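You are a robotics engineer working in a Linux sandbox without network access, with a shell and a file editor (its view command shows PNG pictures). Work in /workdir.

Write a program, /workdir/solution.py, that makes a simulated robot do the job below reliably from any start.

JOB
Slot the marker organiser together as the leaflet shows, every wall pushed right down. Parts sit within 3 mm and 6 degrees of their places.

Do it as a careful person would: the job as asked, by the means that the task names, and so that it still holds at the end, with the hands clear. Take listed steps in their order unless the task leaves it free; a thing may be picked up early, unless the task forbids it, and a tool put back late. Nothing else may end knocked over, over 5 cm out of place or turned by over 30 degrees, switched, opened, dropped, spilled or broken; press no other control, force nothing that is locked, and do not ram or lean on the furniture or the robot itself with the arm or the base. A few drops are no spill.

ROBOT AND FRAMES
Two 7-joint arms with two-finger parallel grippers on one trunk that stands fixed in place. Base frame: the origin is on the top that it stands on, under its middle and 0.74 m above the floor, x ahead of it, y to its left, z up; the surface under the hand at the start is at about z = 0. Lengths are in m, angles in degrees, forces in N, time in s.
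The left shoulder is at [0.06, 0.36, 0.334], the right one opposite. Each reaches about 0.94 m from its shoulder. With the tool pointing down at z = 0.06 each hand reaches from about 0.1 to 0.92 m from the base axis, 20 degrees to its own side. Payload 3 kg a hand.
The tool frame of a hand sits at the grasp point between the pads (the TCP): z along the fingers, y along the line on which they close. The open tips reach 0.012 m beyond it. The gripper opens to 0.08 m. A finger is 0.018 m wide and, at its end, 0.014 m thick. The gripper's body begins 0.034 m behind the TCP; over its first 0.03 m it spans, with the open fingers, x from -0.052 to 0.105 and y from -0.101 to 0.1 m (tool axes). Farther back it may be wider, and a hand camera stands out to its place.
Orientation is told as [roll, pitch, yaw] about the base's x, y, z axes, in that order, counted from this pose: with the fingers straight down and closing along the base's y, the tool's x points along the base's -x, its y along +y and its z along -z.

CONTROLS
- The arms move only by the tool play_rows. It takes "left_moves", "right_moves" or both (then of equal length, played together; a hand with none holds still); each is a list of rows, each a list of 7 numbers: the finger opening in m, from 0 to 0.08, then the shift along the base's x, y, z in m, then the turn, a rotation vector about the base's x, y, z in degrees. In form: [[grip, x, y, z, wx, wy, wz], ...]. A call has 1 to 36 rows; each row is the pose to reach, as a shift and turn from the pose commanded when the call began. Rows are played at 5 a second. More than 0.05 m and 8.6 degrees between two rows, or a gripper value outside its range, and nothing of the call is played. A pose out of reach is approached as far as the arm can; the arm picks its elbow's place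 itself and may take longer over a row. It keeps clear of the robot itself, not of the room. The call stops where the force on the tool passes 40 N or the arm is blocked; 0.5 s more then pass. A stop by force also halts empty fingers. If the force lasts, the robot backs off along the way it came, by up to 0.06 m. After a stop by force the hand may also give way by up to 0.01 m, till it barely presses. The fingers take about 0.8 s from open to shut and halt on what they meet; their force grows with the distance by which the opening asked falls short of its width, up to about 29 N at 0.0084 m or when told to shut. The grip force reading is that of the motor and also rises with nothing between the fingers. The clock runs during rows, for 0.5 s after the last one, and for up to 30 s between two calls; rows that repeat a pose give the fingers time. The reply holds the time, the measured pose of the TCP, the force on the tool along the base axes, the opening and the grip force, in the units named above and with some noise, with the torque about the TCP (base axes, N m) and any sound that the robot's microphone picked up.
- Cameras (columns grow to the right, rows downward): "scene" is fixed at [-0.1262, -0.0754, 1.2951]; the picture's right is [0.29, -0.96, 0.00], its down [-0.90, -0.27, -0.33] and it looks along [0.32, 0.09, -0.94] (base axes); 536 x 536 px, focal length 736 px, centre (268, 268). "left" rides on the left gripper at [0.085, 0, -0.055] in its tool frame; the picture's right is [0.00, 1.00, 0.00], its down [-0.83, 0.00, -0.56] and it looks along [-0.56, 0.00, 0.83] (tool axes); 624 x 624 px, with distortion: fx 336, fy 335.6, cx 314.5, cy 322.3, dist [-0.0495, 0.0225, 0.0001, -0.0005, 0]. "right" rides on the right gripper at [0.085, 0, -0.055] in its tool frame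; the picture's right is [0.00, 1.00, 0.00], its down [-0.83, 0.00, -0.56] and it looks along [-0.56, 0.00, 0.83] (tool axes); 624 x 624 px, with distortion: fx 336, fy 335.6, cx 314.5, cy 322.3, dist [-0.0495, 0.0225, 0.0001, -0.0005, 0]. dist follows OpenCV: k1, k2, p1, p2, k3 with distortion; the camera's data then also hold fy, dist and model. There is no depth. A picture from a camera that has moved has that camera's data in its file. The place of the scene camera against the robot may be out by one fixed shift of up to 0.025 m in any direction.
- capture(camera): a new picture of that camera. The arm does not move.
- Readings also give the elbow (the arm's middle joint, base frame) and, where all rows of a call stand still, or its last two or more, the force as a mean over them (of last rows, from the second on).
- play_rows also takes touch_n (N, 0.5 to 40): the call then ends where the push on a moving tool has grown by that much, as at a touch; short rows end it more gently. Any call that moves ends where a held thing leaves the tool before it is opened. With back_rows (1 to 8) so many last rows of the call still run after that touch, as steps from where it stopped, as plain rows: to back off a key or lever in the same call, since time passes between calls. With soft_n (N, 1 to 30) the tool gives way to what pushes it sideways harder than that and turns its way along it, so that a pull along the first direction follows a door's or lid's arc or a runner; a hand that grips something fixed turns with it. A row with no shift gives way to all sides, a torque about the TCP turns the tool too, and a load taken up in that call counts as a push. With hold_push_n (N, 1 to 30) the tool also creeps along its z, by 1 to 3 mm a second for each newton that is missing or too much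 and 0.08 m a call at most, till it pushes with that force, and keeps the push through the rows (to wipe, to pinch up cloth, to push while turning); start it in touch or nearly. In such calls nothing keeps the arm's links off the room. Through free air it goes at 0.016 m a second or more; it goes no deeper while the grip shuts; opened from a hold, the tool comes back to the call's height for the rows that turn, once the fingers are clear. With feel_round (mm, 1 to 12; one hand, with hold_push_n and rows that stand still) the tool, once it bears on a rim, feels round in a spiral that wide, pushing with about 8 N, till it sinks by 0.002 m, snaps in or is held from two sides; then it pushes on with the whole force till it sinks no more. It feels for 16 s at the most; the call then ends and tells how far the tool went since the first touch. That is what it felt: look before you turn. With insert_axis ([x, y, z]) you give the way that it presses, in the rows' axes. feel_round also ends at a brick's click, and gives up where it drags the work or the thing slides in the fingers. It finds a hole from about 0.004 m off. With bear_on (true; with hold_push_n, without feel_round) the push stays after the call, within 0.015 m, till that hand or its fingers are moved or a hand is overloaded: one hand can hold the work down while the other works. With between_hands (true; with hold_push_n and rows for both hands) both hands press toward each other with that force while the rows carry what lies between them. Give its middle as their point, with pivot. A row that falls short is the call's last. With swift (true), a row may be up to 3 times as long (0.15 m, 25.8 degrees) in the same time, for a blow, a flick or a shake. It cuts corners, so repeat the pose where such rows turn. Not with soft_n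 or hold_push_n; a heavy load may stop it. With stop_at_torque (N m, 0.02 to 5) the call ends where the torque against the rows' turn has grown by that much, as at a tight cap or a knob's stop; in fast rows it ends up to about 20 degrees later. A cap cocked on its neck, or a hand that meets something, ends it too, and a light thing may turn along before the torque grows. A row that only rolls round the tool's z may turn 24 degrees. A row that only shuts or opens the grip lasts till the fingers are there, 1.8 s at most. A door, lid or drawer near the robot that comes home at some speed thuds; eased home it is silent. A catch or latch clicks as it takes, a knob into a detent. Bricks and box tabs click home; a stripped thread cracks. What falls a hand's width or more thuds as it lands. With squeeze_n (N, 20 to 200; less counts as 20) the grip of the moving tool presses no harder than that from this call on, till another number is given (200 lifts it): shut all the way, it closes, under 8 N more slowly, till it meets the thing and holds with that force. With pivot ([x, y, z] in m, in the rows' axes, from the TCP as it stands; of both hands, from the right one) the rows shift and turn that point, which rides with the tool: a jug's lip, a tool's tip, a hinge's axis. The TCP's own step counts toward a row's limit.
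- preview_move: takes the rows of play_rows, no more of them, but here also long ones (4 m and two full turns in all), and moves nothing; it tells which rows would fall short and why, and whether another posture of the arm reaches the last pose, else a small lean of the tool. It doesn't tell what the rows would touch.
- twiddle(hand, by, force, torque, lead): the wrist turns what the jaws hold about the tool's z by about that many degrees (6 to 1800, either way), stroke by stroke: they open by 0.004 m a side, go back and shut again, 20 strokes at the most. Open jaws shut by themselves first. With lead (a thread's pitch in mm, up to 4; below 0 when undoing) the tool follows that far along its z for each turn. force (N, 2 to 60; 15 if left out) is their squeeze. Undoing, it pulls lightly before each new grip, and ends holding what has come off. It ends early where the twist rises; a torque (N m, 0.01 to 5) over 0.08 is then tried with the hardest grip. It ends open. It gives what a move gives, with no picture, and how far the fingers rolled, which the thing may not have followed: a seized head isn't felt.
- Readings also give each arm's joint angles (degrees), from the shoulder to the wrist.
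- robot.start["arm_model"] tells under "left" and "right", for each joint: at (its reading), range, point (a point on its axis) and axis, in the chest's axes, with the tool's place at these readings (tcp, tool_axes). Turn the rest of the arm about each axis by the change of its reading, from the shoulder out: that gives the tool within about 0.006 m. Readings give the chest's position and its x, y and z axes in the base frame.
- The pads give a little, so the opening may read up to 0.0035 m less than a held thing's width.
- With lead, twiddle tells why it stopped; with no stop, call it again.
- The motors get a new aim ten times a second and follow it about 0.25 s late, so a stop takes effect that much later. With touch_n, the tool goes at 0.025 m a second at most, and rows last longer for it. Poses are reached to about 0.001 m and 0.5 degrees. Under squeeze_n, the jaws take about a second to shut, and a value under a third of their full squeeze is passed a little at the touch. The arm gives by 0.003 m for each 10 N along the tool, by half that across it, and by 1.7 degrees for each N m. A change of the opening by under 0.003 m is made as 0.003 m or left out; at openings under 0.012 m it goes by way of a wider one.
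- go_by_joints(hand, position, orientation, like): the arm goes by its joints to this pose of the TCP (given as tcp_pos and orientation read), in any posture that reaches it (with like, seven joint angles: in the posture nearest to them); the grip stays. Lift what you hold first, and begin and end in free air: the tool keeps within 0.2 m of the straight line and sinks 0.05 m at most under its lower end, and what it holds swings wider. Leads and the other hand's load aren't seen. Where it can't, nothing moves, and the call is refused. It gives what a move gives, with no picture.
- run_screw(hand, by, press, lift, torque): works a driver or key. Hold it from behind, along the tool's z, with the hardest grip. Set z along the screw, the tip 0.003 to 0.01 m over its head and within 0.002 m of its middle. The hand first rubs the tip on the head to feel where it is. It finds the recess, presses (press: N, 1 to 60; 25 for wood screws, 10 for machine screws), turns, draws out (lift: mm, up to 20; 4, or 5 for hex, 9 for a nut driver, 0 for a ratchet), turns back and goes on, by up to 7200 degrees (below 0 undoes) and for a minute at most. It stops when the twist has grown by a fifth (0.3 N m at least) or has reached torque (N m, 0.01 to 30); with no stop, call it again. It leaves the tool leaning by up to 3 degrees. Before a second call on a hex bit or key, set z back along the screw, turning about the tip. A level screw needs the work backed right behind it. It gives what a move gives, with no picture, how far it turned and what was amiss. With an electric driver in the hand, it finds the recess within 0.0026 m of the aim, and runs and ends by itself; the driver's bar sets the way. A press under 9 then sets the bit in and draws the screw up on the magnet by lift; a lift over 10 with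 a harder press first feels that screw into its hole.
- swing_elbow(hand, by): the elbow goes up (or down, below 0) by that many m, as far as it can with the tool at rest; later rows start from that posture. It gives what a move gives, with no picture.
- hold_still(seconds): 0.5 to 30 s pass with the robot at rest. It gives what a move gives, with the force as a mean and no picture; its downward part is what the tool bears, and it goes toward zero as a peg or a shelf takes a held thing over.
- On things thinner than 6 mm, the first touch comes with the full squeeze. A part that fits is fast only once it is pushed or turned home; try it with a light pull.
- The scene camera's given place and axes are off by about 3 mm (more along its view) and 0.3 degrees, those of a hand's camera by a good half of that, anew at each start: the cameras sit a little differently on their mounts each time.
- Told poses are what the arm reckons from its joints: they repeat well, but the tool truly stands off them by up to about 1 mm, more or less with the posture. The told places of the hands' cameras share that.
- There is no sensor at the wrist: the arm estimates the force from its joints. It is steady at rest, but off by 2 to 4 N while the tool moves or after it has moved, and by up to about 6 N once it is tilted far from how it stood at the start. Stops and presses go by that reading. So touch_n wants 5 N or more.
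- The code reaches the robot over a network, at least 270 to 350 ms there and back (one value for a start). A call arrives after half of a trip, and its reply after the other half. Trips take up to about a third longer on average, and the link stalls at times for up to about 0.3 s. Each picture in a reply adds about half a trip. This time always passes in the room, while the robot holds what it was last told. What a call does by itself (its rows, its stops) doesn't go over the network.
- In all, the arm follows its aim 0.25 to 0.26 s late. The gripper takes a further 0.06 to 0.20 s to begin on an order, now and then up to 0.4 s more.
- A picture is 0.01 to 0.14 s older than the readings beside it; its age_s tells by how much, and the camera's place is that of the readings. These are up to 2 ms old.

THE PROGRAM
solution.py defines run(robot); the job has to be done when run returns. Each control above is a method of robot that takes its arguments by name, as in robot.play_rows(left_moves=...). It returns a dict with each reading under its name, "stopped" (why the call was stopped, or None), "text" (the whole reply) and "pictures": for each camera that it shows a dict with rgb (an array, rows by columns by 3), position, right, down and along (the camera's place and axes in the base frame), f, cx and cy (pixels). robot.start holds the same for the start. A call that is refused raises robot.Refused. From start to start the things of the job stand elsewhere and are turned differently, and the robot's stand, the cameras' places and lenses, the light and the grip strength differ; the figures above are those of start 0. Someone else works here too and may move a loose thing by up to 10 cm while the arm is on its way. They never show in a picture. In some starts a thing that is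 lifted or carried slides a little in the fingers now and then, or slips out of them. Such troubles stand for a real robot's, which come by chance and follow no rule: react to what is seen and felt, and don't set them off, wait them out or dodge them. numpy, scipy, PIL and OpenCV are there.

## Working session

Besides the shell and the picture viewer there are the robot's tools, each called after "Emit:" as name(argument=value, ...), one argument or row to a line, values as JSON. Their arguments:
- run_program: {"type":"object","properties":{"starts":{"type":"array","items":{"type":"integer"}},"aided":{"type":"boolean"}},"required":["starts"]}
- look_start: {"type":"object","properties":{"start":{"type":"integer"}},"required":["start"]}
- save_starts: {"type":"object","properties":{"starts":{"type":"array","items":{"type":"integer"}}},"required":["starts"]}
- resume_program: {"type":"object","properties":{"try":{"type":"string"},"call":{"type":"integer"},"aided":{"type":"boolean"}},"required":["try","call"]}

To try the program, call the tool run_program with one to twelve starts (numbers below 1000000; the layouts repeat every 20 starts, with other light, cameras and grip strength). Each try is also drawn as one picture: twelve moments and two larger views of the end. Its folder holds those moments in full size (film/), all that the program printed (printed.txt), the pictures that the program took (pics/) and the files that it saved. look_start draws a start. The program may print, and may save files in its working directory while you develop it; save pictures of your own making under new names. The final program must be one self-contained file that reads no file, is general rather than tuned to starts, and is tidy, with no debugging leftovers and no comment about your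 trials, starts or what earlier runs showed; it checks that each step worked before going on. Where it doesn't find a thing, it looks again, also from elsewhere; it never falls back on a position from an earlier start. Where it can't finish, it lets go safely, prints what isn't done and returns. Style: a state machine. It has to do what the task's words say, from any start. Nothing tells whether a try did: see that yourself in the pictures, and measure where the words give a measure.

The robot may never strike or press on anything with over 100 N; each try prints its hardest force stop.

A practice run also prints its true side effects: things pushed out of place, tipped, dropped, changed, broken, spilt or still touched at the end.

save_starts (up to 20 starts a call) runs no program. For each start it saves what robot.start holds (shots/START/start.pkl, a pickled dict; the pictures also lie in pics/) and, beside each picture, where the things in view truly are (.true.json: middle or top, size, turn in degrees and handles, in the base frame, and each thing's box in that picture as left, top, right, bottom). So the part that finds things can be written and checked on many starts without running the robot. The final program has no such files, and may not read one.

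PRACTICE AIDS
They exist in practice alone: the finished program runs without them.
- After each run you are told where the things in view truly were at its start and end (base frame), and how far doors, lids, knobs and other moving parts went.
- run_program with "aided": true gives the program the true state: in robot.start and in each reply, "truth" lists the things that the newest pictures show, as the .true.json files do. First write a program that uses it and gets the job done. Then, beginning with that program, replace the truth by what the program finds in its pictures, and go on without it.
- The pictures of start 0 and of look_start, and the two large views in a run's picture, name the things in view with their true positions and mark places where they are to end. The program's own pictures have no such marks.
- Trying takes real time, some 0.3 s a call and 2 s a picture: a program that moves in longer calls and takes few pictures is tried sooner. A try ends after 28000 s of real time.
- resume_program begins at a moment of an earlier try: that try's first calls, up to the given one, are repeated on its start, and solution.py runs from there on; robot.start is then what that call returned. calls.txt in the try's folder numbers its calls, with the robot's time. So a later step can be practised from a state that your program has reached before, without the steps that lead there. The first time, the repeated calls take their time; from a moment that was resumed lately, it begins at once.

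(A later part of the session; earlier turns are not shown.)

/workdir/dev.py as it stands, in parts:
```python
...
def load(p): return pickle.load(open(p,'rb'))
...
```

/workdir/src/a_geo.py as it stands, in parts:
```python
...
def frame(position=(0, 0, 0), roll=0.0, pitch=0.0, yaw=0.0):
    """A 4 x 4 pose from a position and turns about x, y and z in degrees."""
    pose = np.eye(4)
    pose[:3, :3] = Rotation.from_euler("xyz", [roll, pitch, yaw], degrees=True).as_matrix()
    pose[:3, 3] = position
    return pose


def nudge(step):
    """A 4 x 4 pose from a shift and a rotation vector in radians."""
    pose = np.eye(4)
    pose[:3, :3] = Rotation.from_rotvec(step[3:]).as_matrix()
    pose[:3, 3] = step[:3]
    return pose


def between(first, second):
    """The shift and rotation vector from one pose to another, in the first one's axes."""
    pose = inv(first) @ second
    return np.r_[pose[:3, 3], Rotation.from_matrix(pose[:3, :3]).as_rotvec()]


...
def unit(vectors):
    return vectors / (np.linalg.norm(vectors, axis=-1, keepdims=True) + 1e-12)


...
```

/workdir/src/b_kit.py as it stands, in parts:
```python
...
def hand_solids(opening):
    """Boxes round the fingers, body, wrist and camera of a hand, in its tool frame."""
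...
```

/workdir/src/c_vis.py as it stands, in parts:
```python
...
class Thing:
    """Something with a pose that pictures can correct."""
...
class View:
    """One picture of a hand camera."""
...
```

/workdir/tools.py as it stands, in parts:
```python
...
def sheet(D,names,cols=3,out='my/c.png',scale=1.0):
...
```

View /workdir/my/c.png

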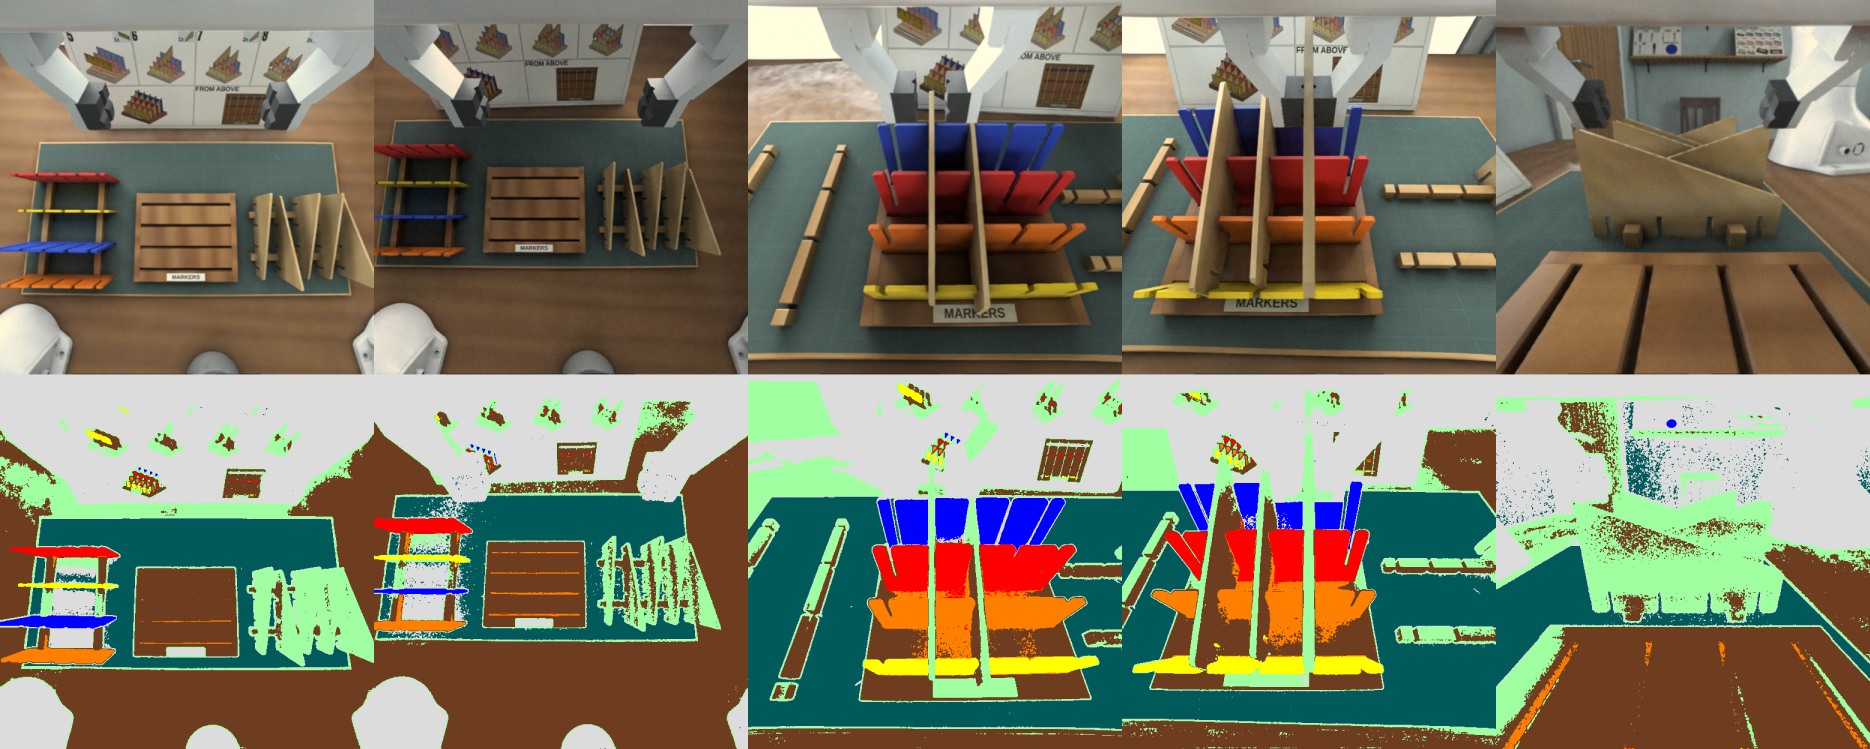

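```bash
cd /workdir; python3 - <<'EOF'
import json,glob
for s in range(20):
    T=[t for f in glob.glob(f'shots/{s}/pics/*.true.json') for t in json.load(open(f))['things']]
    l=[t for t in T if 'leaflet' in t['name']]; b=[t for t in T if 'blue' in t['name']]
    if l and b: print(s,[round(l[0]['centre'][0]-b[0]['centre'][0]-0.016,3),round(l[0]['centre'][1]-b[0]['centre'][1]+.222,3)],l[0]['size'],l[0]['yaw'],end=' | ')
import pickle
for s in range(0,20,3):
    d=pickle.load(open(f'shots/{s}/start.pkl','rb')); print(); print(s,d['left_tcp_pos'],d['right_tcp_pos'],d['arm_model']['left']['point'][0],d['arm_model']['right']['point'][0],d['chest position'],d['pictures']['scene']['position'],end='')
print(d['arm_model']['left']['range'],d['arm_model']['left']['axis'][-1])
EOF
cat > src/d_arm.py <<'EOF'


# ---------------------------------------------------------------- moving

DOWN = np.diag([-1.0, 1, -1, 1])
CAMERA = np.array([0.085, 0, -0.055])


def wrapped(angle):
    return (angle + 180) % 360 - 180


def tool_pose(position, yaw, lean=(0, 0)):
    """A tool pose from its yaw and from its lean, a rotation vector about x and y in degrees."""
    return nudge(np.r_[position, np.array(lean) * DEG, 0]) @ frame(yaw=yaw) @ DOWN


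def shortest_turn(start, end):
    axis = np.cross(start, end)
    return unit(axis) * np.arctan2(np.linalg.norm(axis), start @ end)


def coordinates(pose):
    """Position, lean and yaw of a tool pose."""
    lean = shortest_turn(-Z, pose[:3, 2])
    upright = nudge(np.r_[0, 0, 0, -lean]) @ pose @ DOWN
    return np.r_[pose[:3, 3], lean[:2] / DEG, np.arctan2(upright[1, 0], upright[0, 0]) / DEG]


def shifted(pose, shift):
    return frame(shift) @ pose


def viewpoint(target, azimuth, elevation, distance, yaw, aside=18):
    """The tool pose whose camera sees a target from a given side, clear of the fingers."""
    outward = frame(pitch=-elevation, yaw=azimuth)[:3, 0]
    pose = tool_pose((0, 0, 0), yaw)
    gaze = pose[:3, :3] @ [-np.sin(aside * DEG), 0, np.cos(aside * DEG)]
    pose = nudge(np.r_[0, 0, 0, shortest_turn(gaze, -outward)]) @ pose
    return shifted(pose, target + distance * outward - pose[:3, :3] @ CAMERA)


class Hand:
    """One arm with its gripper and camera."""

    def __init__(self, rig, side):
        self.rig, self.side = rig, side
        model = rig.robot.start["arm_model"][side]
        self.shoulder = np.array(model["point"][0][:2])
        self.wrist_range = model["range"][-1]
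        self.wrist_sense = np.sign(np.dot(model["axis"][-1], -np.array(model["tool_axes"][2])))
        self.mount = Thing("mount", np.eye(4))
        self.grip = min(self.opening, 0.08)
        self.load = self.hold = None

    def reading(self, name):
        return self.rig.readings[f"{self.side}_{name}"]

    @property
    def pose(self):
        return frame(self.reading("tcp_pos"), *self.reading("orientation")) @ DOWN

    @property
    def opening(self):
        return self.reading("gripper_width")

    def bearing(self, point):
        return np.arctan2(*(point[:2] - self.shoulder)[::-1]) / DEG

    def route(self, poses):
        """Coordinates from here through the poses, with each yaw on the side that the wrist can turn to."""
        stops = [coordinates(self.pose)]
        for pose in poses:
            stop = coordinates(pose)
            swing = wrapped(self.bearing(stop) - self.bearing(stops[0]))
            yaws = stops[-1][5] + wrapped(stop[5] - stops[-1][5]) + np.array([0, -360, 360])
            wrist = self.reading("joint angles")[-1] + self.wrist_sense * (yaws - stops[0][5] - swing)
            stop[5] = yaws[np.argmin(np.maximum(np.abs(wrist - np.mean(self.wrist_range)), 160))]
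            stops.append(stop)
        return stops

    def path(self, poses, step=0.04, turn=8.0):
        """Tool poses at most one step apart, from here through the poses."""
        stops, path = self.route(poses), []
        for start, end in zip(stops, stops[1:]):
            change = end - start
            angle = np.linalg.norm(change[3:5]) + abs(change[5])
            count = max(1, int(np.ceil(max(np.linalg.norm(change[:3]) / step, angle / turn))))
            path += [start + change * (k + 1) / count for k in range(count)]
        return [tool_pose(stop[:3], stop[5], stop[3:5]) for stop in path]

    def rows(self, origin, path):
        turns = Rotation.from_matrix([pose[:3, :3] @ origin[:3, :3].T for pose in path]).as_rotvec(degrees=True)
        return {f"{self.side}_moves": [[float(self.grip), *map(float, pose[:3, 3] - origin[:3, 3]), *map(float, turn)]
                                       for pose, turn in zip(path, turns)]}

    def play(self, path, **options):
        """Play a path that starts at the measured pose. Gives the reason if it was stopped."""
        origin = self.pose
        for i in range(0, len(path), 36):
            self.rig.readings = self.rig.robot.play_rows(**self.rows(origin, path[i:i + 36]), **options)
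            origin = path[i:i + 36][-1]
            if self.rig.readings["stopped"] or not self.near(origin, 0.02, 8):
                break
        return self.rig.readings["stopped"]

    def near(self, pose, distance=3 * MM, angle=2):
        miss = between(self.pose, pose)
        return np.linalg.norm(miss[:3]) < distance and np.linalg.norm(miss[3:]) < angle * DEG

    def go(self, *poses, step=0.04, **options):
        """Move through the poses. True if the hand arrived."""
        return not self.play(self.path(poses, step), **options) and self.near(poses[-1])

    def set_grip(self, opening):
        self.grip = opening
        self.play([self.pose])

    def reaches(self, *poses):
        preview = self.rig.robot.preview_move(**self.rows(self.pose, self.path(poses, 0.25, 45)))
        return "every row is in reach" in preview["text"]

    def look(self):
        view = View(self.rig.robot.capture(camera=self.side)["pictures"][self.side], self.mount)
        view.screens = [(hand.pose, solid) for hand in self.rig.hands for solid in hand_solids(hand.opening)]
        return view


class Rig:
    def __init__(self, robot):
        self.robot, self.readings = robot, robot.start
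        self.hands = self.left, self.right = Hand(self, "left"), Hand(self, "right")
EOF
cat > aid1.py <<'EOF'

import pickle
def truth_find(T,name,near=None):
    c=[t for t in T if name in t['name']]
    if near is not None: c.sort(key=lambda t:np.linalg.norm(np.array(t['centre'][:2])-near[:2]))
    return c[0] if c else None
def snap(h,name):
    r=h.rig.robot.capture(camera=h.side)
    pickle.dump({'pic':r['pictures'][h.side],'truth':r.get('truth'),'side':h.side,'reply':{k:v for k,v in h.rig.readings.items() if k not in('pictures',)}},open(name+'.pkl','wb'))
    return r.get('truth')
def go(h,*p,**k):
    ok=h.go(*p,**k)
    if not ok: print('  short',h.side,np.round(coordinates(p[-1]),3),np.round(coordinates(h.pose),3),h.rig.readings['stopped'],h.reading('joint angles'))
    return ok
def run(robot):
    rig=Rig(robot); L,R=rig.hands; TP=tool_pose
    park={h:TP([0.45,0.42*np.sign(h.shoulder[1]),0.55],0) for h in rig.hands}
    for h in rig.hands: go(h,shifted(h.pose,[0,0,0.38-h.pose[2,3]]),park[h])
    for h in (L,R):
        s=np.sign(h.shoulder[1])
        go(h,TP([0.36,0.05,0.36],0,(0,25))); T=snap(h,h.side+'_top')
        B=np.array(truth_find(T,'base')['centre']); B[2]=0.029
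        for i,(az,el,dist,yaw) in enumerate(((180,75,0.24,0),(90*s,70,0.24,-90*s),(0,65,0.24,-180*s),(-90*s,70,0.24,90*s))):
            go(h,viewpoint(B,az,el,dist,yaw)); snap(h,f'{h.side}_cal{i}')
        go(h,TP([0.36,0.25*s,0.36],0),park[h])
    Lrest=TP([0.45,0.50,0.42],30); Rrest=TP([0.45,-0.50,0.42],-60)
    for name,dep in (('blue',.010),('red',.010),('orange',.004),('yellow',.004)):
        h=HEIGHTS[name]*MM; gx=GROOVES[name]*MM; w=np.array(truth_find(T,name)['centre']); zg=0.009+h-dep
        for off in (0,-0.018,-0.054):
            if np.hypot(max(0,w[0]-0.1-0.06),max(0,0.36-w[1]-off-0.032))>0.095: break
        R.grip=0.022; go(R,TP([w[0],w[1]-0.1,0.25],90),TP([w[0],w[1]+off,0.17],90)); snap(R,name+'_rack')
        go(R,TP([w[0],w[1]+off,zg],90),step=0.02); R.set_grip(0)
        g=B+[gx,off,0]
        go(R,TP([w[0],w[1]+off,zg+0.105],90),TP([w[0],w[1]-0.2,zg+0.105],90),TP([g[0],g[1],zg+0.105],90),TP([g[0],g[1],zg+0.027],90),step=0.03)
        if R.opening<0.002: print('lost',name); snap(R,'lost'); return
        go(L,viewpoint(B+[gx,0,0.03],40,48,0.28,40)); print(name,'obs',L.reading('joint angles'),L.reading('elbow')); snap(L,name+'_obs'); snap(R,name+'_hover')
        R.play(R.path([TP([g[0],g[1],zg+0.002],90)],0.004),touch_n=20); snap(L,name+'_obs2'); snap(R,name+'_down')
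        R.set_grip(0.02); go(R,shifted(R.pose,[0,0,0.08])); t=truth_find(snap(L,name+'_obs3'),name); print(name,t['foot_top_z'])
        go(L,Lrest)
    go(R,TP([0.36,-0.25,0.3],0),Rrest)
    cw=sorted([t for t in T if 'cross' in t['name']],key=lambda t:-t['centre'][1])
    for i,(t,gy) in enumerate(zip(cw[:2],(0,.036))):
        w=np.array(t['centre']); name=f'c{i}'; yaw=0 if abs(t['yaw'])<90 else -180; zg=0.063
        L.grip=0.018; go(L,TP([0.3,0.1,0.3],0),TP([w[0],w[1],0.18],yaw)); snap(L,name+'_rack')
        go(L,TP([w[0],w[1],zg],yaw),step=0.02); L.set_grip(0)
        g=B+[0,gy,0]
        go(L,TP([w[0],w[1],zg+0.125],yaw),TP([g[0],g[1],zg+0.125],0),TP([g[0],g[1],zg+0.107],0),step=0.03)
        if L.opening<0.002: print('lost',name); snap(L,'lost'); return
        go(R,viewpoint(B+[0,gy,0.09],-70,25,0.28,-70)); print(name,'obs',R.reading('joint angles'),R.reading('elbow')); snap(R,name+'_obs'); snap(L,name+'_hover')
        L.play(L.path([TP([g[0],g[1],zg+0.01],0)],0.004),touch_n=20); snap(R,name+'_obs2'); snap(L,name+'_down')
        L.set_grip(0.014); go(L,shifted(L.pose,[0,0,0.1])); t=truth_find(snap(R,name+'_obs3'),'cross',g); print(name,t['foot_top_z'])
        go(R,Rrest)
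EOF
cat src/*.py aid1.py > solution.py
```

```text
0 [0.322, -0.016] [0.42, 0.193, 0.265] -90.0 | 1 [0.319, 0.034] [0.42, 0.193, 0.265] -91.0 | 2 [0.321, -0.092] [0.42, 0.193, 0.265] -93.0 | 3 [0.314, 0.119] [0.42, 0.193, 0.265] -91.0 | 4 [0.314, -0.05] [0.42, 0.193, 0.265] -91.0 | 5 [0.319, -0.015] [0.42, 0.193, 0.265] -93.0 | 6 [0.323, 0.007] [0.42, 0.193, 0.265] -91.0 | 7 [0.322, 0.021] [0.42, 0.193, 0.265] -88.0 | 8 [0.313, 0.028] [0.42, 0.193, 0.265] -92.0 | 9 [0.312, -0.009] [0.42, 0.193, 0.265] -90.0 | 10 [0.312, -0.017] [0.42, 0.193, 0.265] -90.0 | 11 [0.324, -0.003] [0.42, 0.193, 0.265] -93.0 | 12 [0.315, -0.086] [0.42, 0.193, 0.265] -91.0 | 13 [0.32, 0.016] [0.42, 0.193, 0.265] -89.0 | 14 [0.323, -0.016] [0.42, 0.193, 0.265] -90.0 | 15 [0.318, -0.02] [0.42, 0.193, 0.265] -91.0 | 16 [0.316, 0.009] [0.42, 0.193, 0.265] -92.0 | 17 [0.32, -0.001] [0.42, 0.193, 0.265] -92.0 | 18 [0.32, -0.0] [0.42, 0.193, 0.265] -90.0 | 19 [0.32, -0.0] [0.42, 0.193, 0.265] -90.0 | 
0 [0.6132, 0.3102, 0.3162] [0.536, -0.2016, 0.3554] [0.06, 0.36, 0.0] [0.06, -0.36, 0.0] [-0.0, 0.0002, 0.334] [-0.1262 -0.0754  1.2951]
3 [0.6291, 0.1399, 0.2788] [0.4068, -0.3668, 0.3451] [0.06, 0.36, 0.0] [0.06, -0.36, 0.0] [0.0001, 0.0001, 0.3339] [0.1379 0.0155 0.9616]
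6 [0.4823, 0.2086, 0.322] [0.5338, -0.1996, 0.327] [0.06, 0.36, 0.0] [0.06, -0.36, 0.0] [-0.0001, -0.0002, 0.3338] [0.0794 0.0616 0.9867]
9 [0.5577, 0.0441, 0.3233] [0.4712, -0.3359, 0.2594] [0.06, 0.36, 0.0] [0.06, -0.36, 0.0] [0.0, -0.0001, 0.334] [ 0.1601 -0.7806  0.3786]
12 [0.5527, 0.4077, 0.2552] [0.5438, -0.0733, 0.3338] [0.06, 0.36, 0.0] [0.06, -0.36, 0.0] [-0.0, 0.0, 0.3341] [0.1529 0.0339 0.9608]
15 [0.5944, 0.3159, 0.2755] [0.5475, -0.1741, 0.3542] [0.06, 0.36, 0.0] [0.06, -0.36, 0.0] [0.0, -0.0001, 0.334] [-0.0902  0.0042  0.8674]
18 [0.5182, 0.245, 0.3063] [0.5259, -0.1496, 0.359] [0.06, 0.36, 0.0] [0.06, -0.36, 0.0] [-0.0001, 0.0002, 0.3338] [0.0301 0.1351 0.9472][[-164.0, 164.0], [-99.0, 99.0], [-164.0, 164.0], [6.0, 174.0], [-164.0, 164.0], [-33.0, 179.0], [-209.0, 119.0]] [-0.0002, 0.0, 1.0]
```

Emit:
run_program(
  starts=[1,7],
  aided=true,
)

```text
start 1: the program ran to its end; ended at 97 s after 47 calls; force stops 1, the hardest at 86 N; side effects: none; picture: runs/013_start1/film.png
truly, at the start (base frame, m): yellow long wall middle [0.311, 0.172, 0.034], turned -90.0 degrees; orange long wall middle [0.187, 0.172, 0.041], turned -90.0 degrees; red long wall middle [0.373, 0.172, 0.048], turned -90.0 degrees; blue long wall middle [0.249, 0.172, 0.055], turned -90.0 degrees; sloping cross wall middle [0.265, -0.188, 0.052], turned 0.0 degrees; sloping cross wall middle [0.265, -0.228, 0.052], turned -180.0 degrees; sloping cross wall middle [0.265, -0.268, 0.052], turned 0.0 degrees; sloping cross wall middle [0.265, -0.308, 0.052], turned 0.0 degrees; sloping cross wall middle [0.265, -0.348, 0.052], turned -180.0 degrees; organiser leaflet middle [0.584, -0.016, 0.133], turned -91.0 degrees; organiser work board middle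 [0.305, -0.05, 0.012], turned -90.0 degrees; grooved organiser base middle [0.265, -0.05, 0.019], turned -90.0 degrees
truly, at the end (base frame, m): yellow long wall middle [0.311, 0.172, 0.034], turned -90.0 degrees; orange long wall middle [0.187, 0.172, 0.041], turned -90.0 degrees; red long wall middle [0.373, 0.173, 0.048], turned -90.0 degrees; blue long wall middle [0.325, -0.05, 0.067], turned -90.0 degrees; sloping cross wall middle [0.265, -0.188, 0.052], turned 0.0 degrees; sloping cross wall middle [0.265, -0.228, 0.052], turned -180.0 degrees; sloping cross wall middle [0.265, -0.268, 0.052], turned 0.0 degrees; sloping cross wall middle [0.265, -0.308, 0.052], turned 0.0 degrees; sloping cross wall middle [0.265, -0.348, 0.052], turned -180.0 degrees; organiser work board middle [0.305, -0.05, 0.012], turned -90.0 degrees; grooved organiser base middle [0.265, -0.05, 0.019], turned -90.0 degrees; organiser leaflet middle [0.586, -0.016, 0.133], turned -91.0 degrees
  short left [  0.465   0.067   0.166 -38.567  45.963  40.   ] [  0.464   0.075   0.176 -37.643  45.313  38.934] stopped in row 14 (left hand): the force on the tool passed its limit at 86 N (the readings are from after the stop); the commanded pose is now the measured one [-13.3, 27.0, 33.9, 119.2, 35.9, 75.2, 39.5]
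blue obs [-13.3, 27.0, 33.9, 119.2, 35.9, 75.2, 39.5] [0.27, 0.362, 0.5851]
blue [0.021, 0.112]
  short right [ 2.85e-01 -5.00e-02  1.03e-01  0.00e+00 -0.00e+00  9.00e+01] [3.73e-01 1.72e-01 1.51e-01 1.00e-03 1.00e-01 8.97e+01] stopped in row 3 (right hand): the held thing left the tool; the commanded pose is now the measured one [25.8, 30.6, 35.9, 111.4, -24.5, 45.8, -14.4]
lost red

start 7: the program ran to its end; ended at 105 s after 46 calls; force stops 0; side effects: none; picture: runs/013_start7/film.png
truly, at the start (base frame, m): yellow long wall middle [0.361, 0.322, 0.034], turned -90.0 degrees; orange long wall middle [0.237, 0.322, 0.041], turned -90.0 degrees; red long wall middle [0.423, 0.322, 0.048], turned -90.0 degrees; blue long wall middle [0.299, 0.322, 0.055], turned -90.0 degrees; sloping cross wall middle [0.315, -0.038, 0.052], turned 0.0 degrees; sloping cross wall middle [0.315, -0.078, 0.052], turned -180.0 degrees; sloping cross wall middle [0.315, -0.118, 0.052], turned 0.0 degrees; sloping cross wall middle [0.315, -0.158, 0.052], turned 0.0 degrees; sloping cross wall middle [0.315, -0.198, 0.052], turned -180.0 degrees; organiser leaflet middle [0.637, 0.121, 0.133], turned -88.0 degrees; organiser work board middle [0.355, 0.1, 0.012], turned -90.0 degrees; grooved organiser base middle [0.315, 0.1, 0.019], turned -90.0 degrees
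truly, at the end (base frame, m): yellow long wall middle [0.361, 0.322, 0.034], turned -90.0 degrees; orange long wall middle [0.237, 0.322, 0.041], turned -90.0 degrees; red long wall middle [0.421, 0.316, 0.056], turned -90.0 degrees; blue long wall middle [0.375, 0.1, 0.067], turned -90.0 degrees; sloping cross wall middle [0.315, -0.038, 0.052], turned 0.0 degrees; sloping cross wall middle [0.315, -0.078, 0.052], turned -180.0 degrees; sloping cross wall middle [0.315, -0.118, 0.052], turned 0.0 degrees; sloping cross wall middle [0.315, -0.158, 0.052], turned 0.0 degrees; sloping cross wall middle [0.315, -0.198, 0.052], turned -180.0 degrees; organiser work board middle [0.355, 0.1, 0.012], turned -90.0 degrees; grooved organiser base middle [0.315, 0.1, 0.019], turned -90.0 degrees; organiser leaflet middle [0.651, 0.121, 0.133], turned -91.0 degrees
blue obs [6.3, 28.3, -4.2, 110.5, 37.1, 93.4, 25.0] [0.281, 0.3422, 0.573]
blue [0.021, 0.112]
  short right [ 0.335  0.1    0.103  0.    -0.    90.   ] [ 0.424  0.322  0.172  0.201 -0.099 90.3  ] stopped in row 4 (right hand): the held thing left the tool; the commanded pose is now the measured one [46.1, 55.4, 27.0, 61.6, -23.8, 67.8, -18.6]
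lost red
```

View /workdir/runs/013_start7/film.png

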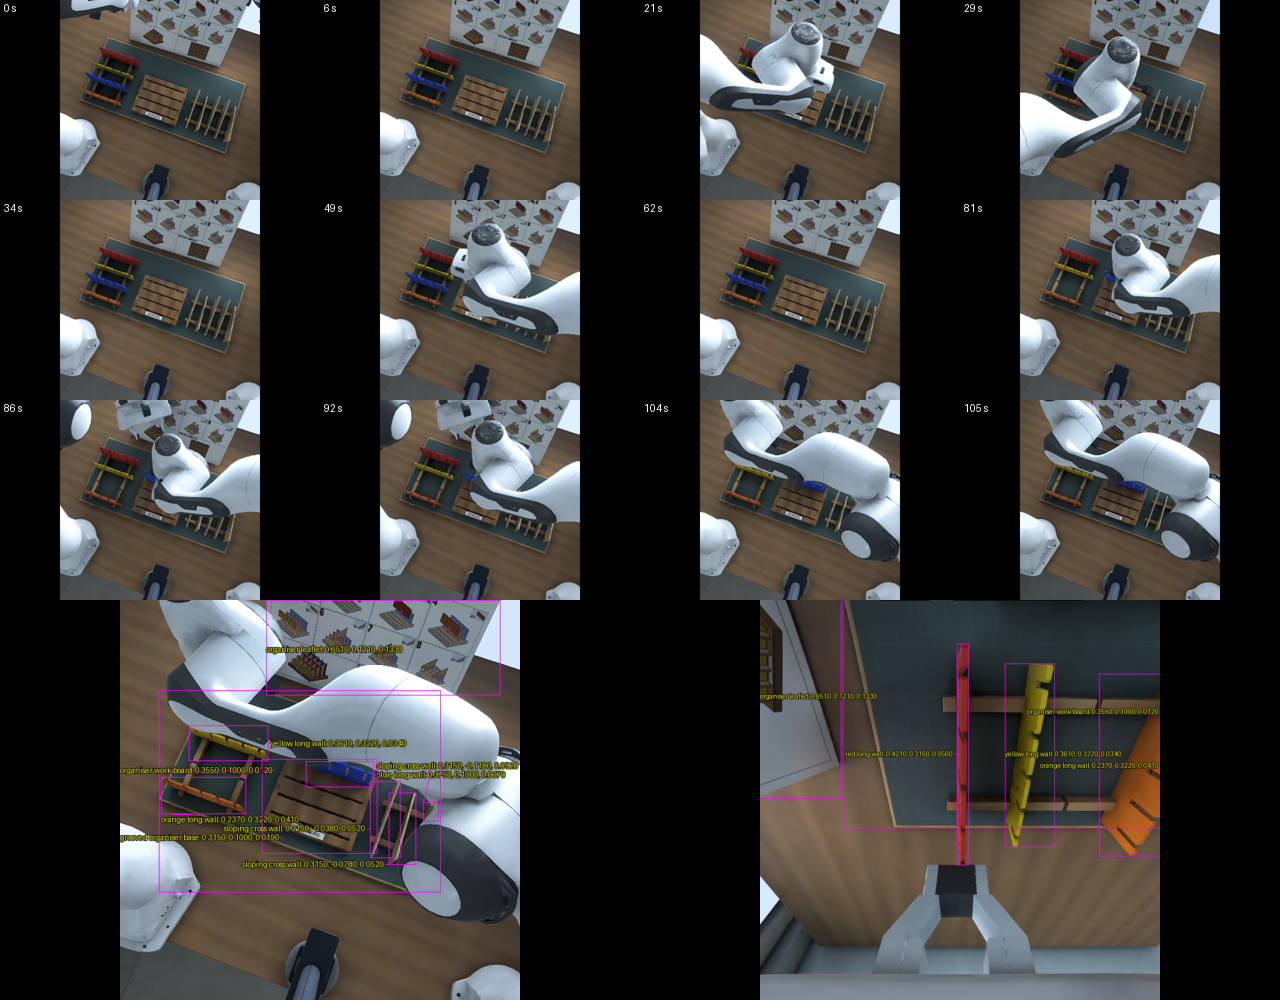

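```bash
cd /workdir; python3 -c "
from tools import *
sheet('runs/013_start7',['right_cal0','right_cal1','right_cal2','left_cal1','blue_obs','blue_obs2','red_rack','lost'],cols=4,scale=0.7)"
```

```text
(no output)
```

View /workdir/my/c.png

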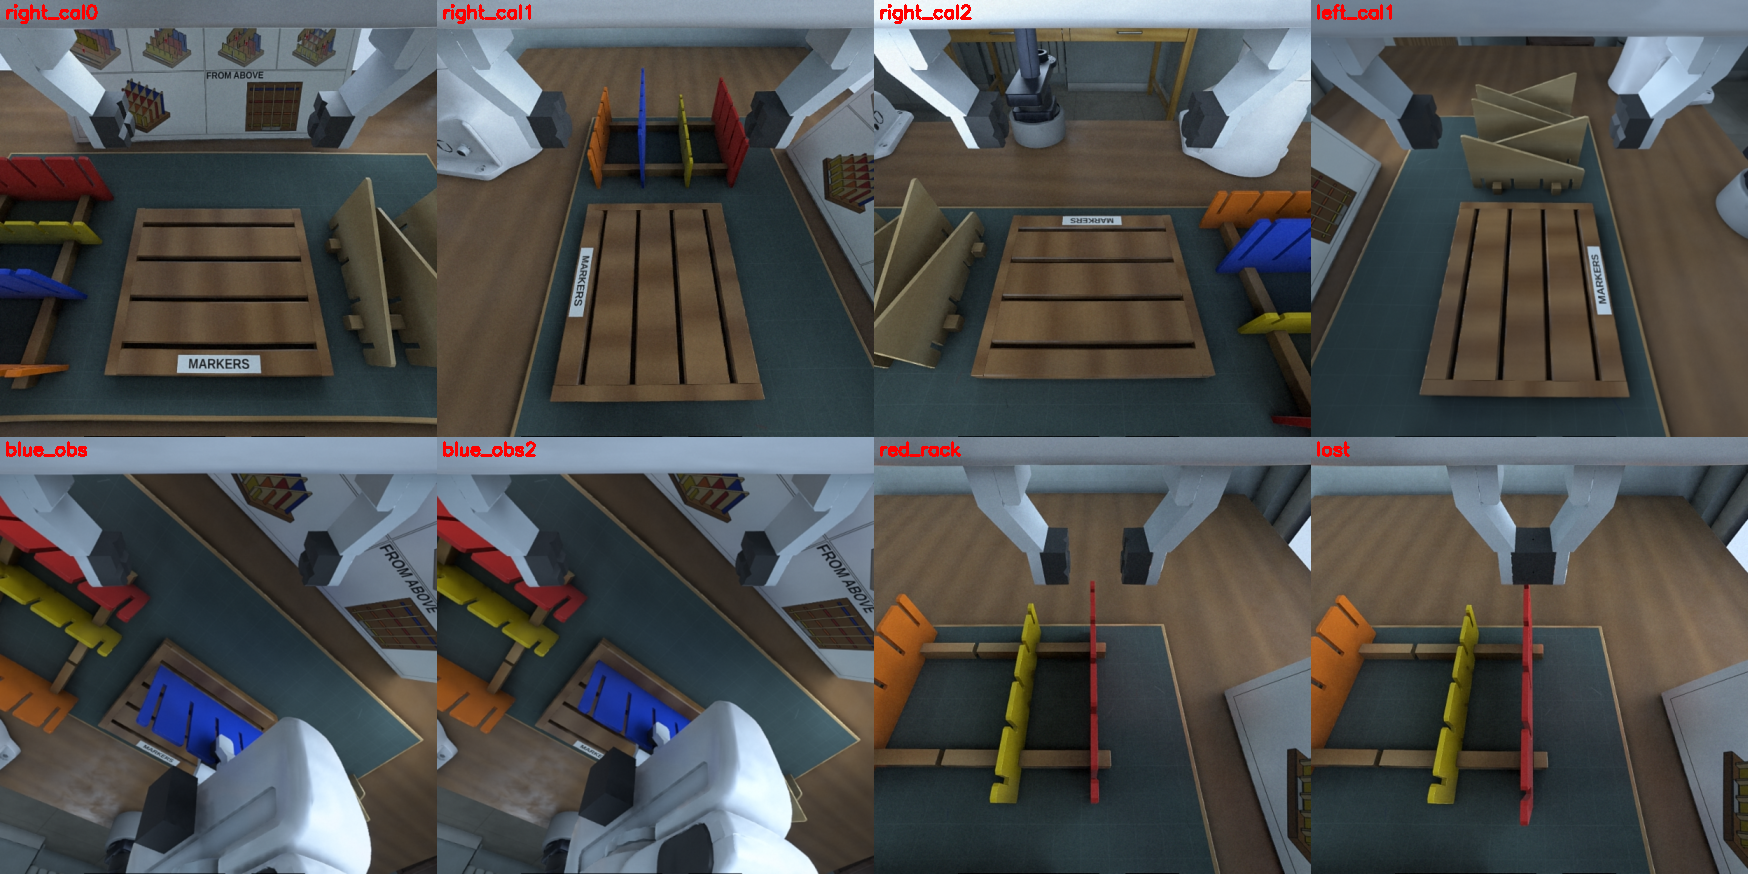

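```bash
cd /workdir; python3 - <<'EOF'
s=open('aid1.py').read()
open('aidlib.py','w').write(s[:s.index('def run(robot)')])
EOF
cat > aid2.py <<'EOF'
def run(robot):
    rig=Rig(robot); L,R=rig.hands; TP=tool_pose
    park={h:TP([0.45,0.42*np.sign(h.shoulder[1]),0.55],0) for h in rig.hands}
    for h in rig.hands: go(h,shifted(h.pose,[0,0,0.38-h.pose[2,3]]),park[h])
    go(R,TP([0.36,0.05,0.36],0,(0,25))); T=snap(R,'top'); out=[]
    todo=['blue','red','yellow']; n=0
    while todo and n<14:
        name=todo[n%len(todo)]; n+=1; dep=(0.006,0.026)[int(RNG.integers(2))]
        h=HEIGHTS[name]*MM; w=np.array(truth_find(T,name)['centre']); zg=0.009+h-dep
        if name=='yellow': zg=max(zg,0.07) if zg>0.04 else zg; zg=0.052; dep=0.006
        if name=='yellow': todo.remove(name); continue
        R.grip=0.022; R.go(TP([w[0],w[1]-0.018,0.17],90),TP([w[0],w[1]-0.018,zg],90),step=0.03); R.set_grip(0)
        R.go(TP([w[0],w[1]-0.018,zg+0.105],90),TP([w[0],w[1]-0.2,zg+0.105],90),TP([w[0],w[1]-0.018,zg+0.105],90),TP([w[0],w[1]-0.018,zg+0.025],90),step=0.03)
        p=R.pose[:3,3]; t=truth_find(snap(R,f'p{n}'),name)
        if R.opening<0.002:
            print(name,dep,'LOST at',np.round((p-[w[0],w[1]-0.018,zg])*1000),t and (np.round((t['centre']-w)*1000),t['yaw'],t['tilt'],t['foot_top_z']))
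            if not t or t['foot_top_z'][0]>0.0095 or t['tilt']>3: todo.remove(name)
            R.grip=0.022; R.go(TP([p[0],p[1],0.2],90)); continue
        d=np.round((t['centre']-w-[0,0,0.025])*1000)
        print(name[0],int(dep*1000),'ok' if np.abs(d).max()<1.5 and t['tilt']<1 else (d,t['tilt']),end='; ')
        R.play(R.path([TP([w[0],w[1]-0.018-d[1]*MM,zg-d[2]*MM+0.001],90)],0.005),touch_n=10); R.set_grip(0.022); R.go(TP([w[0],w[1]-0.018,0.17],90))
EOF
cat src/*.py aidlib.py aid2.py > solution.py
```

```text
(no output)
```

Emit:
run_program(
  starts=[0,1,2,3,4,9],
  aided=true,
)

```text
start 0: the program ran to its end; ended at 174 s after 89 calls; force stops 0; side effects: none; picture: runs/014_start0/film.png
truly, at the start (base frame, m): yellow long wall middle [0.311, 0.272, 0.034], turned -90.0 degrees; orange long wall middle [0.187, 0.272, 0.041], turned -90.0 degrees; red long wall middle [0.373, 0.272, 0.048], turned -90.0 degrees; blue long wall middle [0.249, 0.272, 0.055], turned -90.0 degrees; sloping cross wall middle [0.265, -0.088, 0.052], turned 0.0 degrees; sloping cross wall middle [0.265, -0.128, 0.052], turned -180.0 degrees; sloping cross wall middle [0.265, -0.168, 0.052], turned 0.0 degrees; sloping cross wall middle [0.265, -0.208, 0.052], turned 0.0 degrees; sloping cross wall middle [0.265, -0.248, 0.052], turned -180.0 degrees; organiser leaflet middle [0.587, 0.034, 0.133], turned -90.0 degrees
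truly, at the end (base frame, m): yellow long wall middle [0.311, 0.272, 0.034], turned -90.0 degrees; orange long wall middle [0.187, 0.272, 0.041], turned -90.0 degrees; red long wall middle [0.416, 0.255, 0.019], turned -92.0 degrees; blue long wall middle [0.249, 0.269, 0.055], turned -90.0 degrees; sloping cross wall middle [0.265, -0.088, 0.052], turned 0.0 degrees; sloping cross wall middle [0.265, -0.128, 0.052], turned 180.0 degrees; sloping cross wall middle [0.265, -0.168, 0.052], turned 0.0 degrees; sloping cross wall middle [0.265, -0.208, 0.052], turned 0.0 degrees; sloping cross wall middle [0.265, -0.248, 0.052], turned 180.0 degrees; organiser work board middle [0.305, 0.05, 0.012], turned -90.0 degrees; grooved organiser base middle [0.265, 0.05, 0.019], turned -90.0 degrees; organiser leaflet middle [0.587, 0.034, 0.133], turned -90.0 degrees
b 26 ok; r 26 ok; r 6 (array([ 0., -2., -0.]), 0); b 6 (array([ 1., -2.,  0.]), 1); r 6 ok; b 6 ok; red 0.006 LOST at [ 0.  1. 82.] (array([0., 0., 0.]), -90.0, 0, [0.009, 0.086])
b 6 (array([ 0., -3.,  0.]), 0); red 0.026 LOST at [-0. -0. 89.] (array([ 0., -1.,  0.]), -90.0, 0, [0.009, 0.086])
b 26 ok; r 26 ok; b 26 (array([ 0., -3.,  0.]), 0); red 0.026 LOST at [  0. -62. 105.] (array([ 43., -17., -29.]), -92.0, 102, [0.009, 0.029])

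start 1: the program ran to its end; ended at 180 s after 93 calls; force stops 0; side effects: none; picture: runs/014_start1/film.png
truly, at the start (base frame, m): yellow long wall middle [0.311, 0.172, 0.034], turned -90.0 degrees; orange long wall middle [0.187, 0.172, 0.041], turned -90.0 degrees; red long wall middle [0.373, 0.172, 0.048], turned -90.0 degrees; blue long wall middle [0.249, 0.172, 0.055], turned -90.0 degrees; sloping cross wall middle [0.265, -0.188, 0.052], turned 0.0 degrees; sloping cross wall middle [0.265, -0.228, 0.052], turned -180.0 degrees; sloping cross wall middle [0.265, -0.268, 0.052], turned 0.0 degrees; sloping cross wall middle [0.265, -0.308, 0.052], turned 0.0 degrees; sloping cross wall middle [0.265, -0.348, 0.052], turned -180.0 degrees; organiser leaflet middle [0.584, -0.016, 0.133], turned -91.0 degrees; organiser work board middle [0.305, -0.05, 0.012], turned -90.0 degrees; grooved organiser base middle [0.265, -0.05, 0.019], turned -90.0 degrees
truly, at the end (base frame, m): yellow long wall middle [0.311, 0.172, 0.034], turned -90.0 degrees; orange long wall middle [0.186, 0.172, 0.041], turned -90.0 degrees; red long wall middle [0.373, 0.17, 0.048], turned -90.0 degrees; blue long wall middle [0.216, 0.17, 0.051], turned -90.0 degrees; sloping cross wall middle [0.265, -0.188, 0.052], turned 0.0 degrees; sloping cross wall middle [0.265, -0.228, 0.052], turned -180.0 degrees; sloping cross wall middle [0.265, -0.268, 0.052], turned 0.0 degrees; sloping cross wall middle [0.265, -0.308, 0.052], turned 0.0 degrees; sloping cross wall middle [0.265, -0.348, 0.052], turned -180.0 degrees; organiser work board middle [0.305, -0.05, 0.012], turned -90.0 degrees; grooved organiser base middle [0.265, -0.05, 0.019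], turned -90.0 degrees; organiser leaflet middle [0.584, -0.016, 0.133], turned -91.0 degrees
blue 0.026 LOST at [  1.  -0. 103.] (array([-34.,  -2.,  -4.]), -90.0, 51, [0.021, 0.081])
r 26 (array([ 0.,  0., -2.]), 0); r 6 ok; r 6 ok; r 6 ok; r 6 ok; r 6 (array([0., 1., 9.]), 6); r 6 (array([0., 0., 8.]), 6); r 26 (array([ 0.,  2., -0.]), 0); r 26 ok; r 26 (array([ 0.,  3., -0.]), 0); r 26 (array([ 0., -2., -0.]), 0); r 26 ok;

start 2: the program ran to its end; ended at 191 s after 93 calls; force stops 0; side effects: none; picture: runs/014_start2/film.png
truly, at the start (base frame, m): yellow long wall middle [0.361, 0.222, 0.034], turned -90.0 degrees; orange long wall middle [0.237, 0.222, 0.041], turned -90.0 degrees; red long wall middle [0.423, 0.222, 0.048], turned -90.0 degrees; blue long wall middle [0.299, 0.222, 0.055], turned -90.0 degrees; sloping cross wall middle [0.315, -0.138, 0.052], turned 0.0 degrees; sloping cross wall middle [0.315, -0.178, 0.052], turned -180.0 degrees; sloping cross wall middle [0.315, -0.218, 0.052], turned 0.0 degrees; sloping cross wall middle [0.315, -0.258, 0.052], turned 0.0 degrees; sloping cross wall middle [0.315, -0.298, 0.052], turned -180.0 degrees; organiser leaflet middle [0.636, -0.092, 0.133], turned -93.0 degrees; organiser work board middle [0.355, 0.0, 0.012], turned -90.0 degrees; grooved organiser base middle [0.315, 0.0, 0.019], turned -90.0 degrees
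truly, at the end (base frame, m): yellow long wall middle [0.361, 0.222, 0.034], turned -90.0 degrees; orange long wall middle [0.237, 0.222, 0.041], turned -90.0 degrees; red long wall middle [0.423, 0.222, 0.048], turned -90.0 degrees; blue long wall middle [0.299, 0.222, 0.055], turned -90.0 degrees; sloping cross wall middle [0.315, -0.138, 0.052], turned 0.0 degrees; sloping cross wall middle [0.315, -0.178, 0.052], turned -180.0 degrees; organiser work board middle [0.355, 0.0, 0.012], turned -90.0 degrees; grooved organiser base middle [0.315, 0.0, 0.019], turned -90.0 degrees; organiser leaflet middle [0.636, -0.092, 0.133], turned -93.0 degrees
b 26 ok; r 26 ok; r 6 ok; b 6 ok; r 6 ok; b 6 (array([-1.,  2., -1.]), 0); r 6 ok; b 6 (array([ 0., -3., -2.]), 0); r 26 (array([ 0., -2., -1.]), 0); blue 0.026 LOST at [-1. -0. 83.] (array([0., 0., 0.]), -90.0, 0, [0.009, 0.1])
r 26 ok; b 26 ok; r 26 ok;

start 3: the program ran to its end; ended at 195 s after 95 calls; force stops 0; side effects: none; picture: runs/014_start3/film.png
truly, at the start (base frame, m): yellow long wall middle [0.361, 0.172, 0.034], turned -90.0 degrees; orange long wall middle [0.237, 0.172, 0.041], turned -90.0 degrees; red long wall middle [0.423, 0.172, 0.048], turned -90.0 degrees; blue long wall middle [0.299, 0.172, 0.055], turned -90.0 degrees; sloping cross wall middle [0.315, -0.188, 0.052], turned 0.0 degrees; sloping cross wall middle [0.315, -0.228, 0.052], turned -180.0 degrees; sloping cross wall middle [0.315, -0.268, 0.052], turned 0.0 degrees; sloping cross wall middle [0.315, -0.308, 0.052], turned 0.0 degrees; sloping cross wall middle [0.315, -0.348, 0.052], turned -180.0 degrees; organiser leaflet middle [0.629, 0.069, 0.133], turned -91.0 degrees; organiser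 work board middle [0.355, -0.05, 0.012], turned -90.0 degrees; grooved organiser base middle [0.315, -0.05, 0.019], turned -90.0 degrees
truly, at the end (base frame, m): yellow long wall middle [0.361, 0.172, 0.034], turned -90.0 degrees; orange long wall middle [0.237, 0.172, 0.041], turned -90.0 degrees; red long wall middle [0.423, 0.173, 0.048], turned -90.0 degrees; blue long wall middle [0.299, 0.172, 0.055], turned -90.0 degrees; sloping cross wall middle [0.315, -0.188, 0.052], turned 0.0 degrees; sloping cross wall middle [0.315, -0.228, 0.052], turned -180.0 degrees; sloping cross wall middle [0.315, -0.268, 0.052], turned 0.0 degrees; sloping cross wall middle [0.315, -0.308, 0.052], turned 0.0 degrees; sloping cross wall middle [0.315, -0.348, 0.052], turned -180.0 degrees; organiser leaflet middle [0.629, 0.069, 0.133], turned -91.0 degrees; organiser work board middle [0.355, -0.05, 0.012], turned -90.0 degrees; grooved organiser base middle [0.315, -0.05, 0.019], turned -90.0 degrees
b 26 ok; r 26 ok; r 6 ok; b 6 (array([-1., -3.,  0.]), 0); r 6 (array([ 0.,  2., -0.]), 0); b 6 ok; r 6 ok; b 6 ok; r 26 ok; b 26 (array([ 0., -2.,  0.]), 0); r 26 ok; b 26 ok; r 26 ok;

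start 4: the program ran to its end; ended at 199 s after 95 calls; force stops 0; side effects: none; picture: runs/014_start4/film.png
truly, at the start (base frame, m): yellow long wall middle [0.361, 0.272, 0.034], turned -90.0 degrees; orange long wall middle [0.237, 0.272, 0.041], turned -90.0 degrees; red long wall middle [0.423, 0.272, 0.048], turned -90.0 degrees; blue long wall middle [0.299, 0.272, 0.055], turned -90.0 degrees; sloping cross wall middle [0.315, -0.088, 0.052], turned 0.0 degrees; sloping cross wall middle [0.315, -0.128, 0.052], turned -180.0 degrees; sloping cross wall middle [0.315, -0.168, 0.052], turned 0.0 degrees; sloping cross wall middle [0.315, -0.208, 0.052], turned 0.0 degrees; sloping cross wall middle [0.315, -0.248, 0.052], turned -180.0 degrees; organiser leaflet middle [0.629, 0.0, 0.133], turned -91.0 degrees; organiser work board middle [0.355, 0.05, 0.012], turned -90.0 degrees; grooved organiser base middle [0.315, 0.05, 0.019], turned -90.0 degrees
truly, at the end (base frame, m): yellow long wall middle [0.361, 0.272, 0.034], turned -90.0 degrees; orange long wall middle [0.237, 0.272, 0.041], turned -90.0 degrees; red long wall middle [0.423, 0.271, 0.048], turned -90.0 degrees; blue long wall middle [0.299, 0.27, 0.055], turned -90.0 degrees; sloping cross wall middle [0.315, -0.088, 0.052], turned 0.0 degrees; sloping cross wall middle [0.315, -0.128, 0.052], turned -180.0 degrees; sloping cross wall middle [0.315, -0.168, 0.052], turned 0.0 degrees; sloping cross wall middle [0.315, -0.208, 0.052], turned 0.0 degrees; sloping cross wall middle [0.315, -0.248, 0.052], turned -180.0 degrees; organiser work board middle [0.355, 0.05, 0.012], turned -90.0 degrees; grooved organiser base middle [0.315, 0.05, 0.019], turned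 -90.0 degrees; organiser leaflet middle [0.629, 0.0, 0.133], turned -91.0 degrees
b 26 ok; r 26 ok; r 6 (array([ 0., -2., -1.]), 0); b 6 (array([ 0., -2., -1.]), 0); r 6 ok; b 6 ok; r 6 ok; b 6 ok; r 26 ok; b 26 ok; r 26 ok; b 26 ok; r 26 ok;

start 9: the program ran to its end; ended at 197 s after 95 calls; force stops 0; side effects: none; picture: runs/014_start9/film.png
truly, at the start (base frame, m): yellow long wall middle [0.361, 0.172, 0.034], turned -90.0 degrees; orange long wall middle [0.237, 0.172, 0.041], turned -90.0 degrees; red long wall middle [0.423, 0.172, 0.048], turned -90.0 degrees; blue long wall middle [0.299, 0.172, 0.055], turned -90.0 degrees; sloping cross wall middle [0.315, -0.188, 0.052], turned 0.0 degrees; sloping cross wall middle [0.315, -0.228, 0.052], turned -180.0 degrees; sloping cross wall middle [0.315, -0.268, 0.052], turned 0.0 degrees; sloping cross wall middle [0.315, -0.308, 0.052], turned 0.0 degrees; sloping cross wall middle [0.315, -0.348, 0.052], turned -180.0 degrees; organiser leaflet middle [0.627, -0.059, 0.133], turned -90.0 degrees; organiser work board middle [0.355, -0.05, 0.012], turned -90.0 degrees; grooved organiser base middle [0.315, -0.05, 0.019], turned -90.0 degrees
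truly, at the end (base frame, m): yellow long wall middle [0.361, 0.172, 0.034], turned -90.0 degrees; orange long wall middle [0.237, 0.172, 0.041], turned -90.0 degrees; red long wall middle [0.423, 0.173, 0.048], turned -90.0 degrees; blue long wall middle [0.299, 0.164, 0.055], turned -90.0 degrees; sloping cross wall middle [0.315, -0.188, 0.052], turned 0.0 degrees; sloping cross wall middle [0.315, -0.228, 0.052], turned -180.0 degrees; sloping cross wall middle [0.315, -0.268, 0.052], turned 0.0 degrees; sloping cross wall middle [0.315, -0.308, 0.052], turned 0.0 degrees; sloping cross wall middle [0.315, -0.348, 0.052], turned -180.0 degrees; organiser work board middle [0.355, -0.05, 0.012], turned -90.0 degrees; grooved organiser base middle [0.315, -0.05, 0.019], turned -90.0 degrees; organiser leaflet middle [0.627, -0.059, 0.133], turned -90.0 degrees
b 26 (array([ 0.,  0., -2.]), 0); r 26 ok; r 6 ok; b 6 (array([-1.,  2.,  0.]), 1); r 6 ok; b 6 (array([-1., -3., -1.]), 0); r 6 ok; b 6 (array([-1., -2.,  0.]), 0); r 26 ok; b 26 (array([ 0., -2., -1.]), 0); r 26 ok; b 26 (array([ 0., -2.,  1.]), 0); r 26 ok;
```

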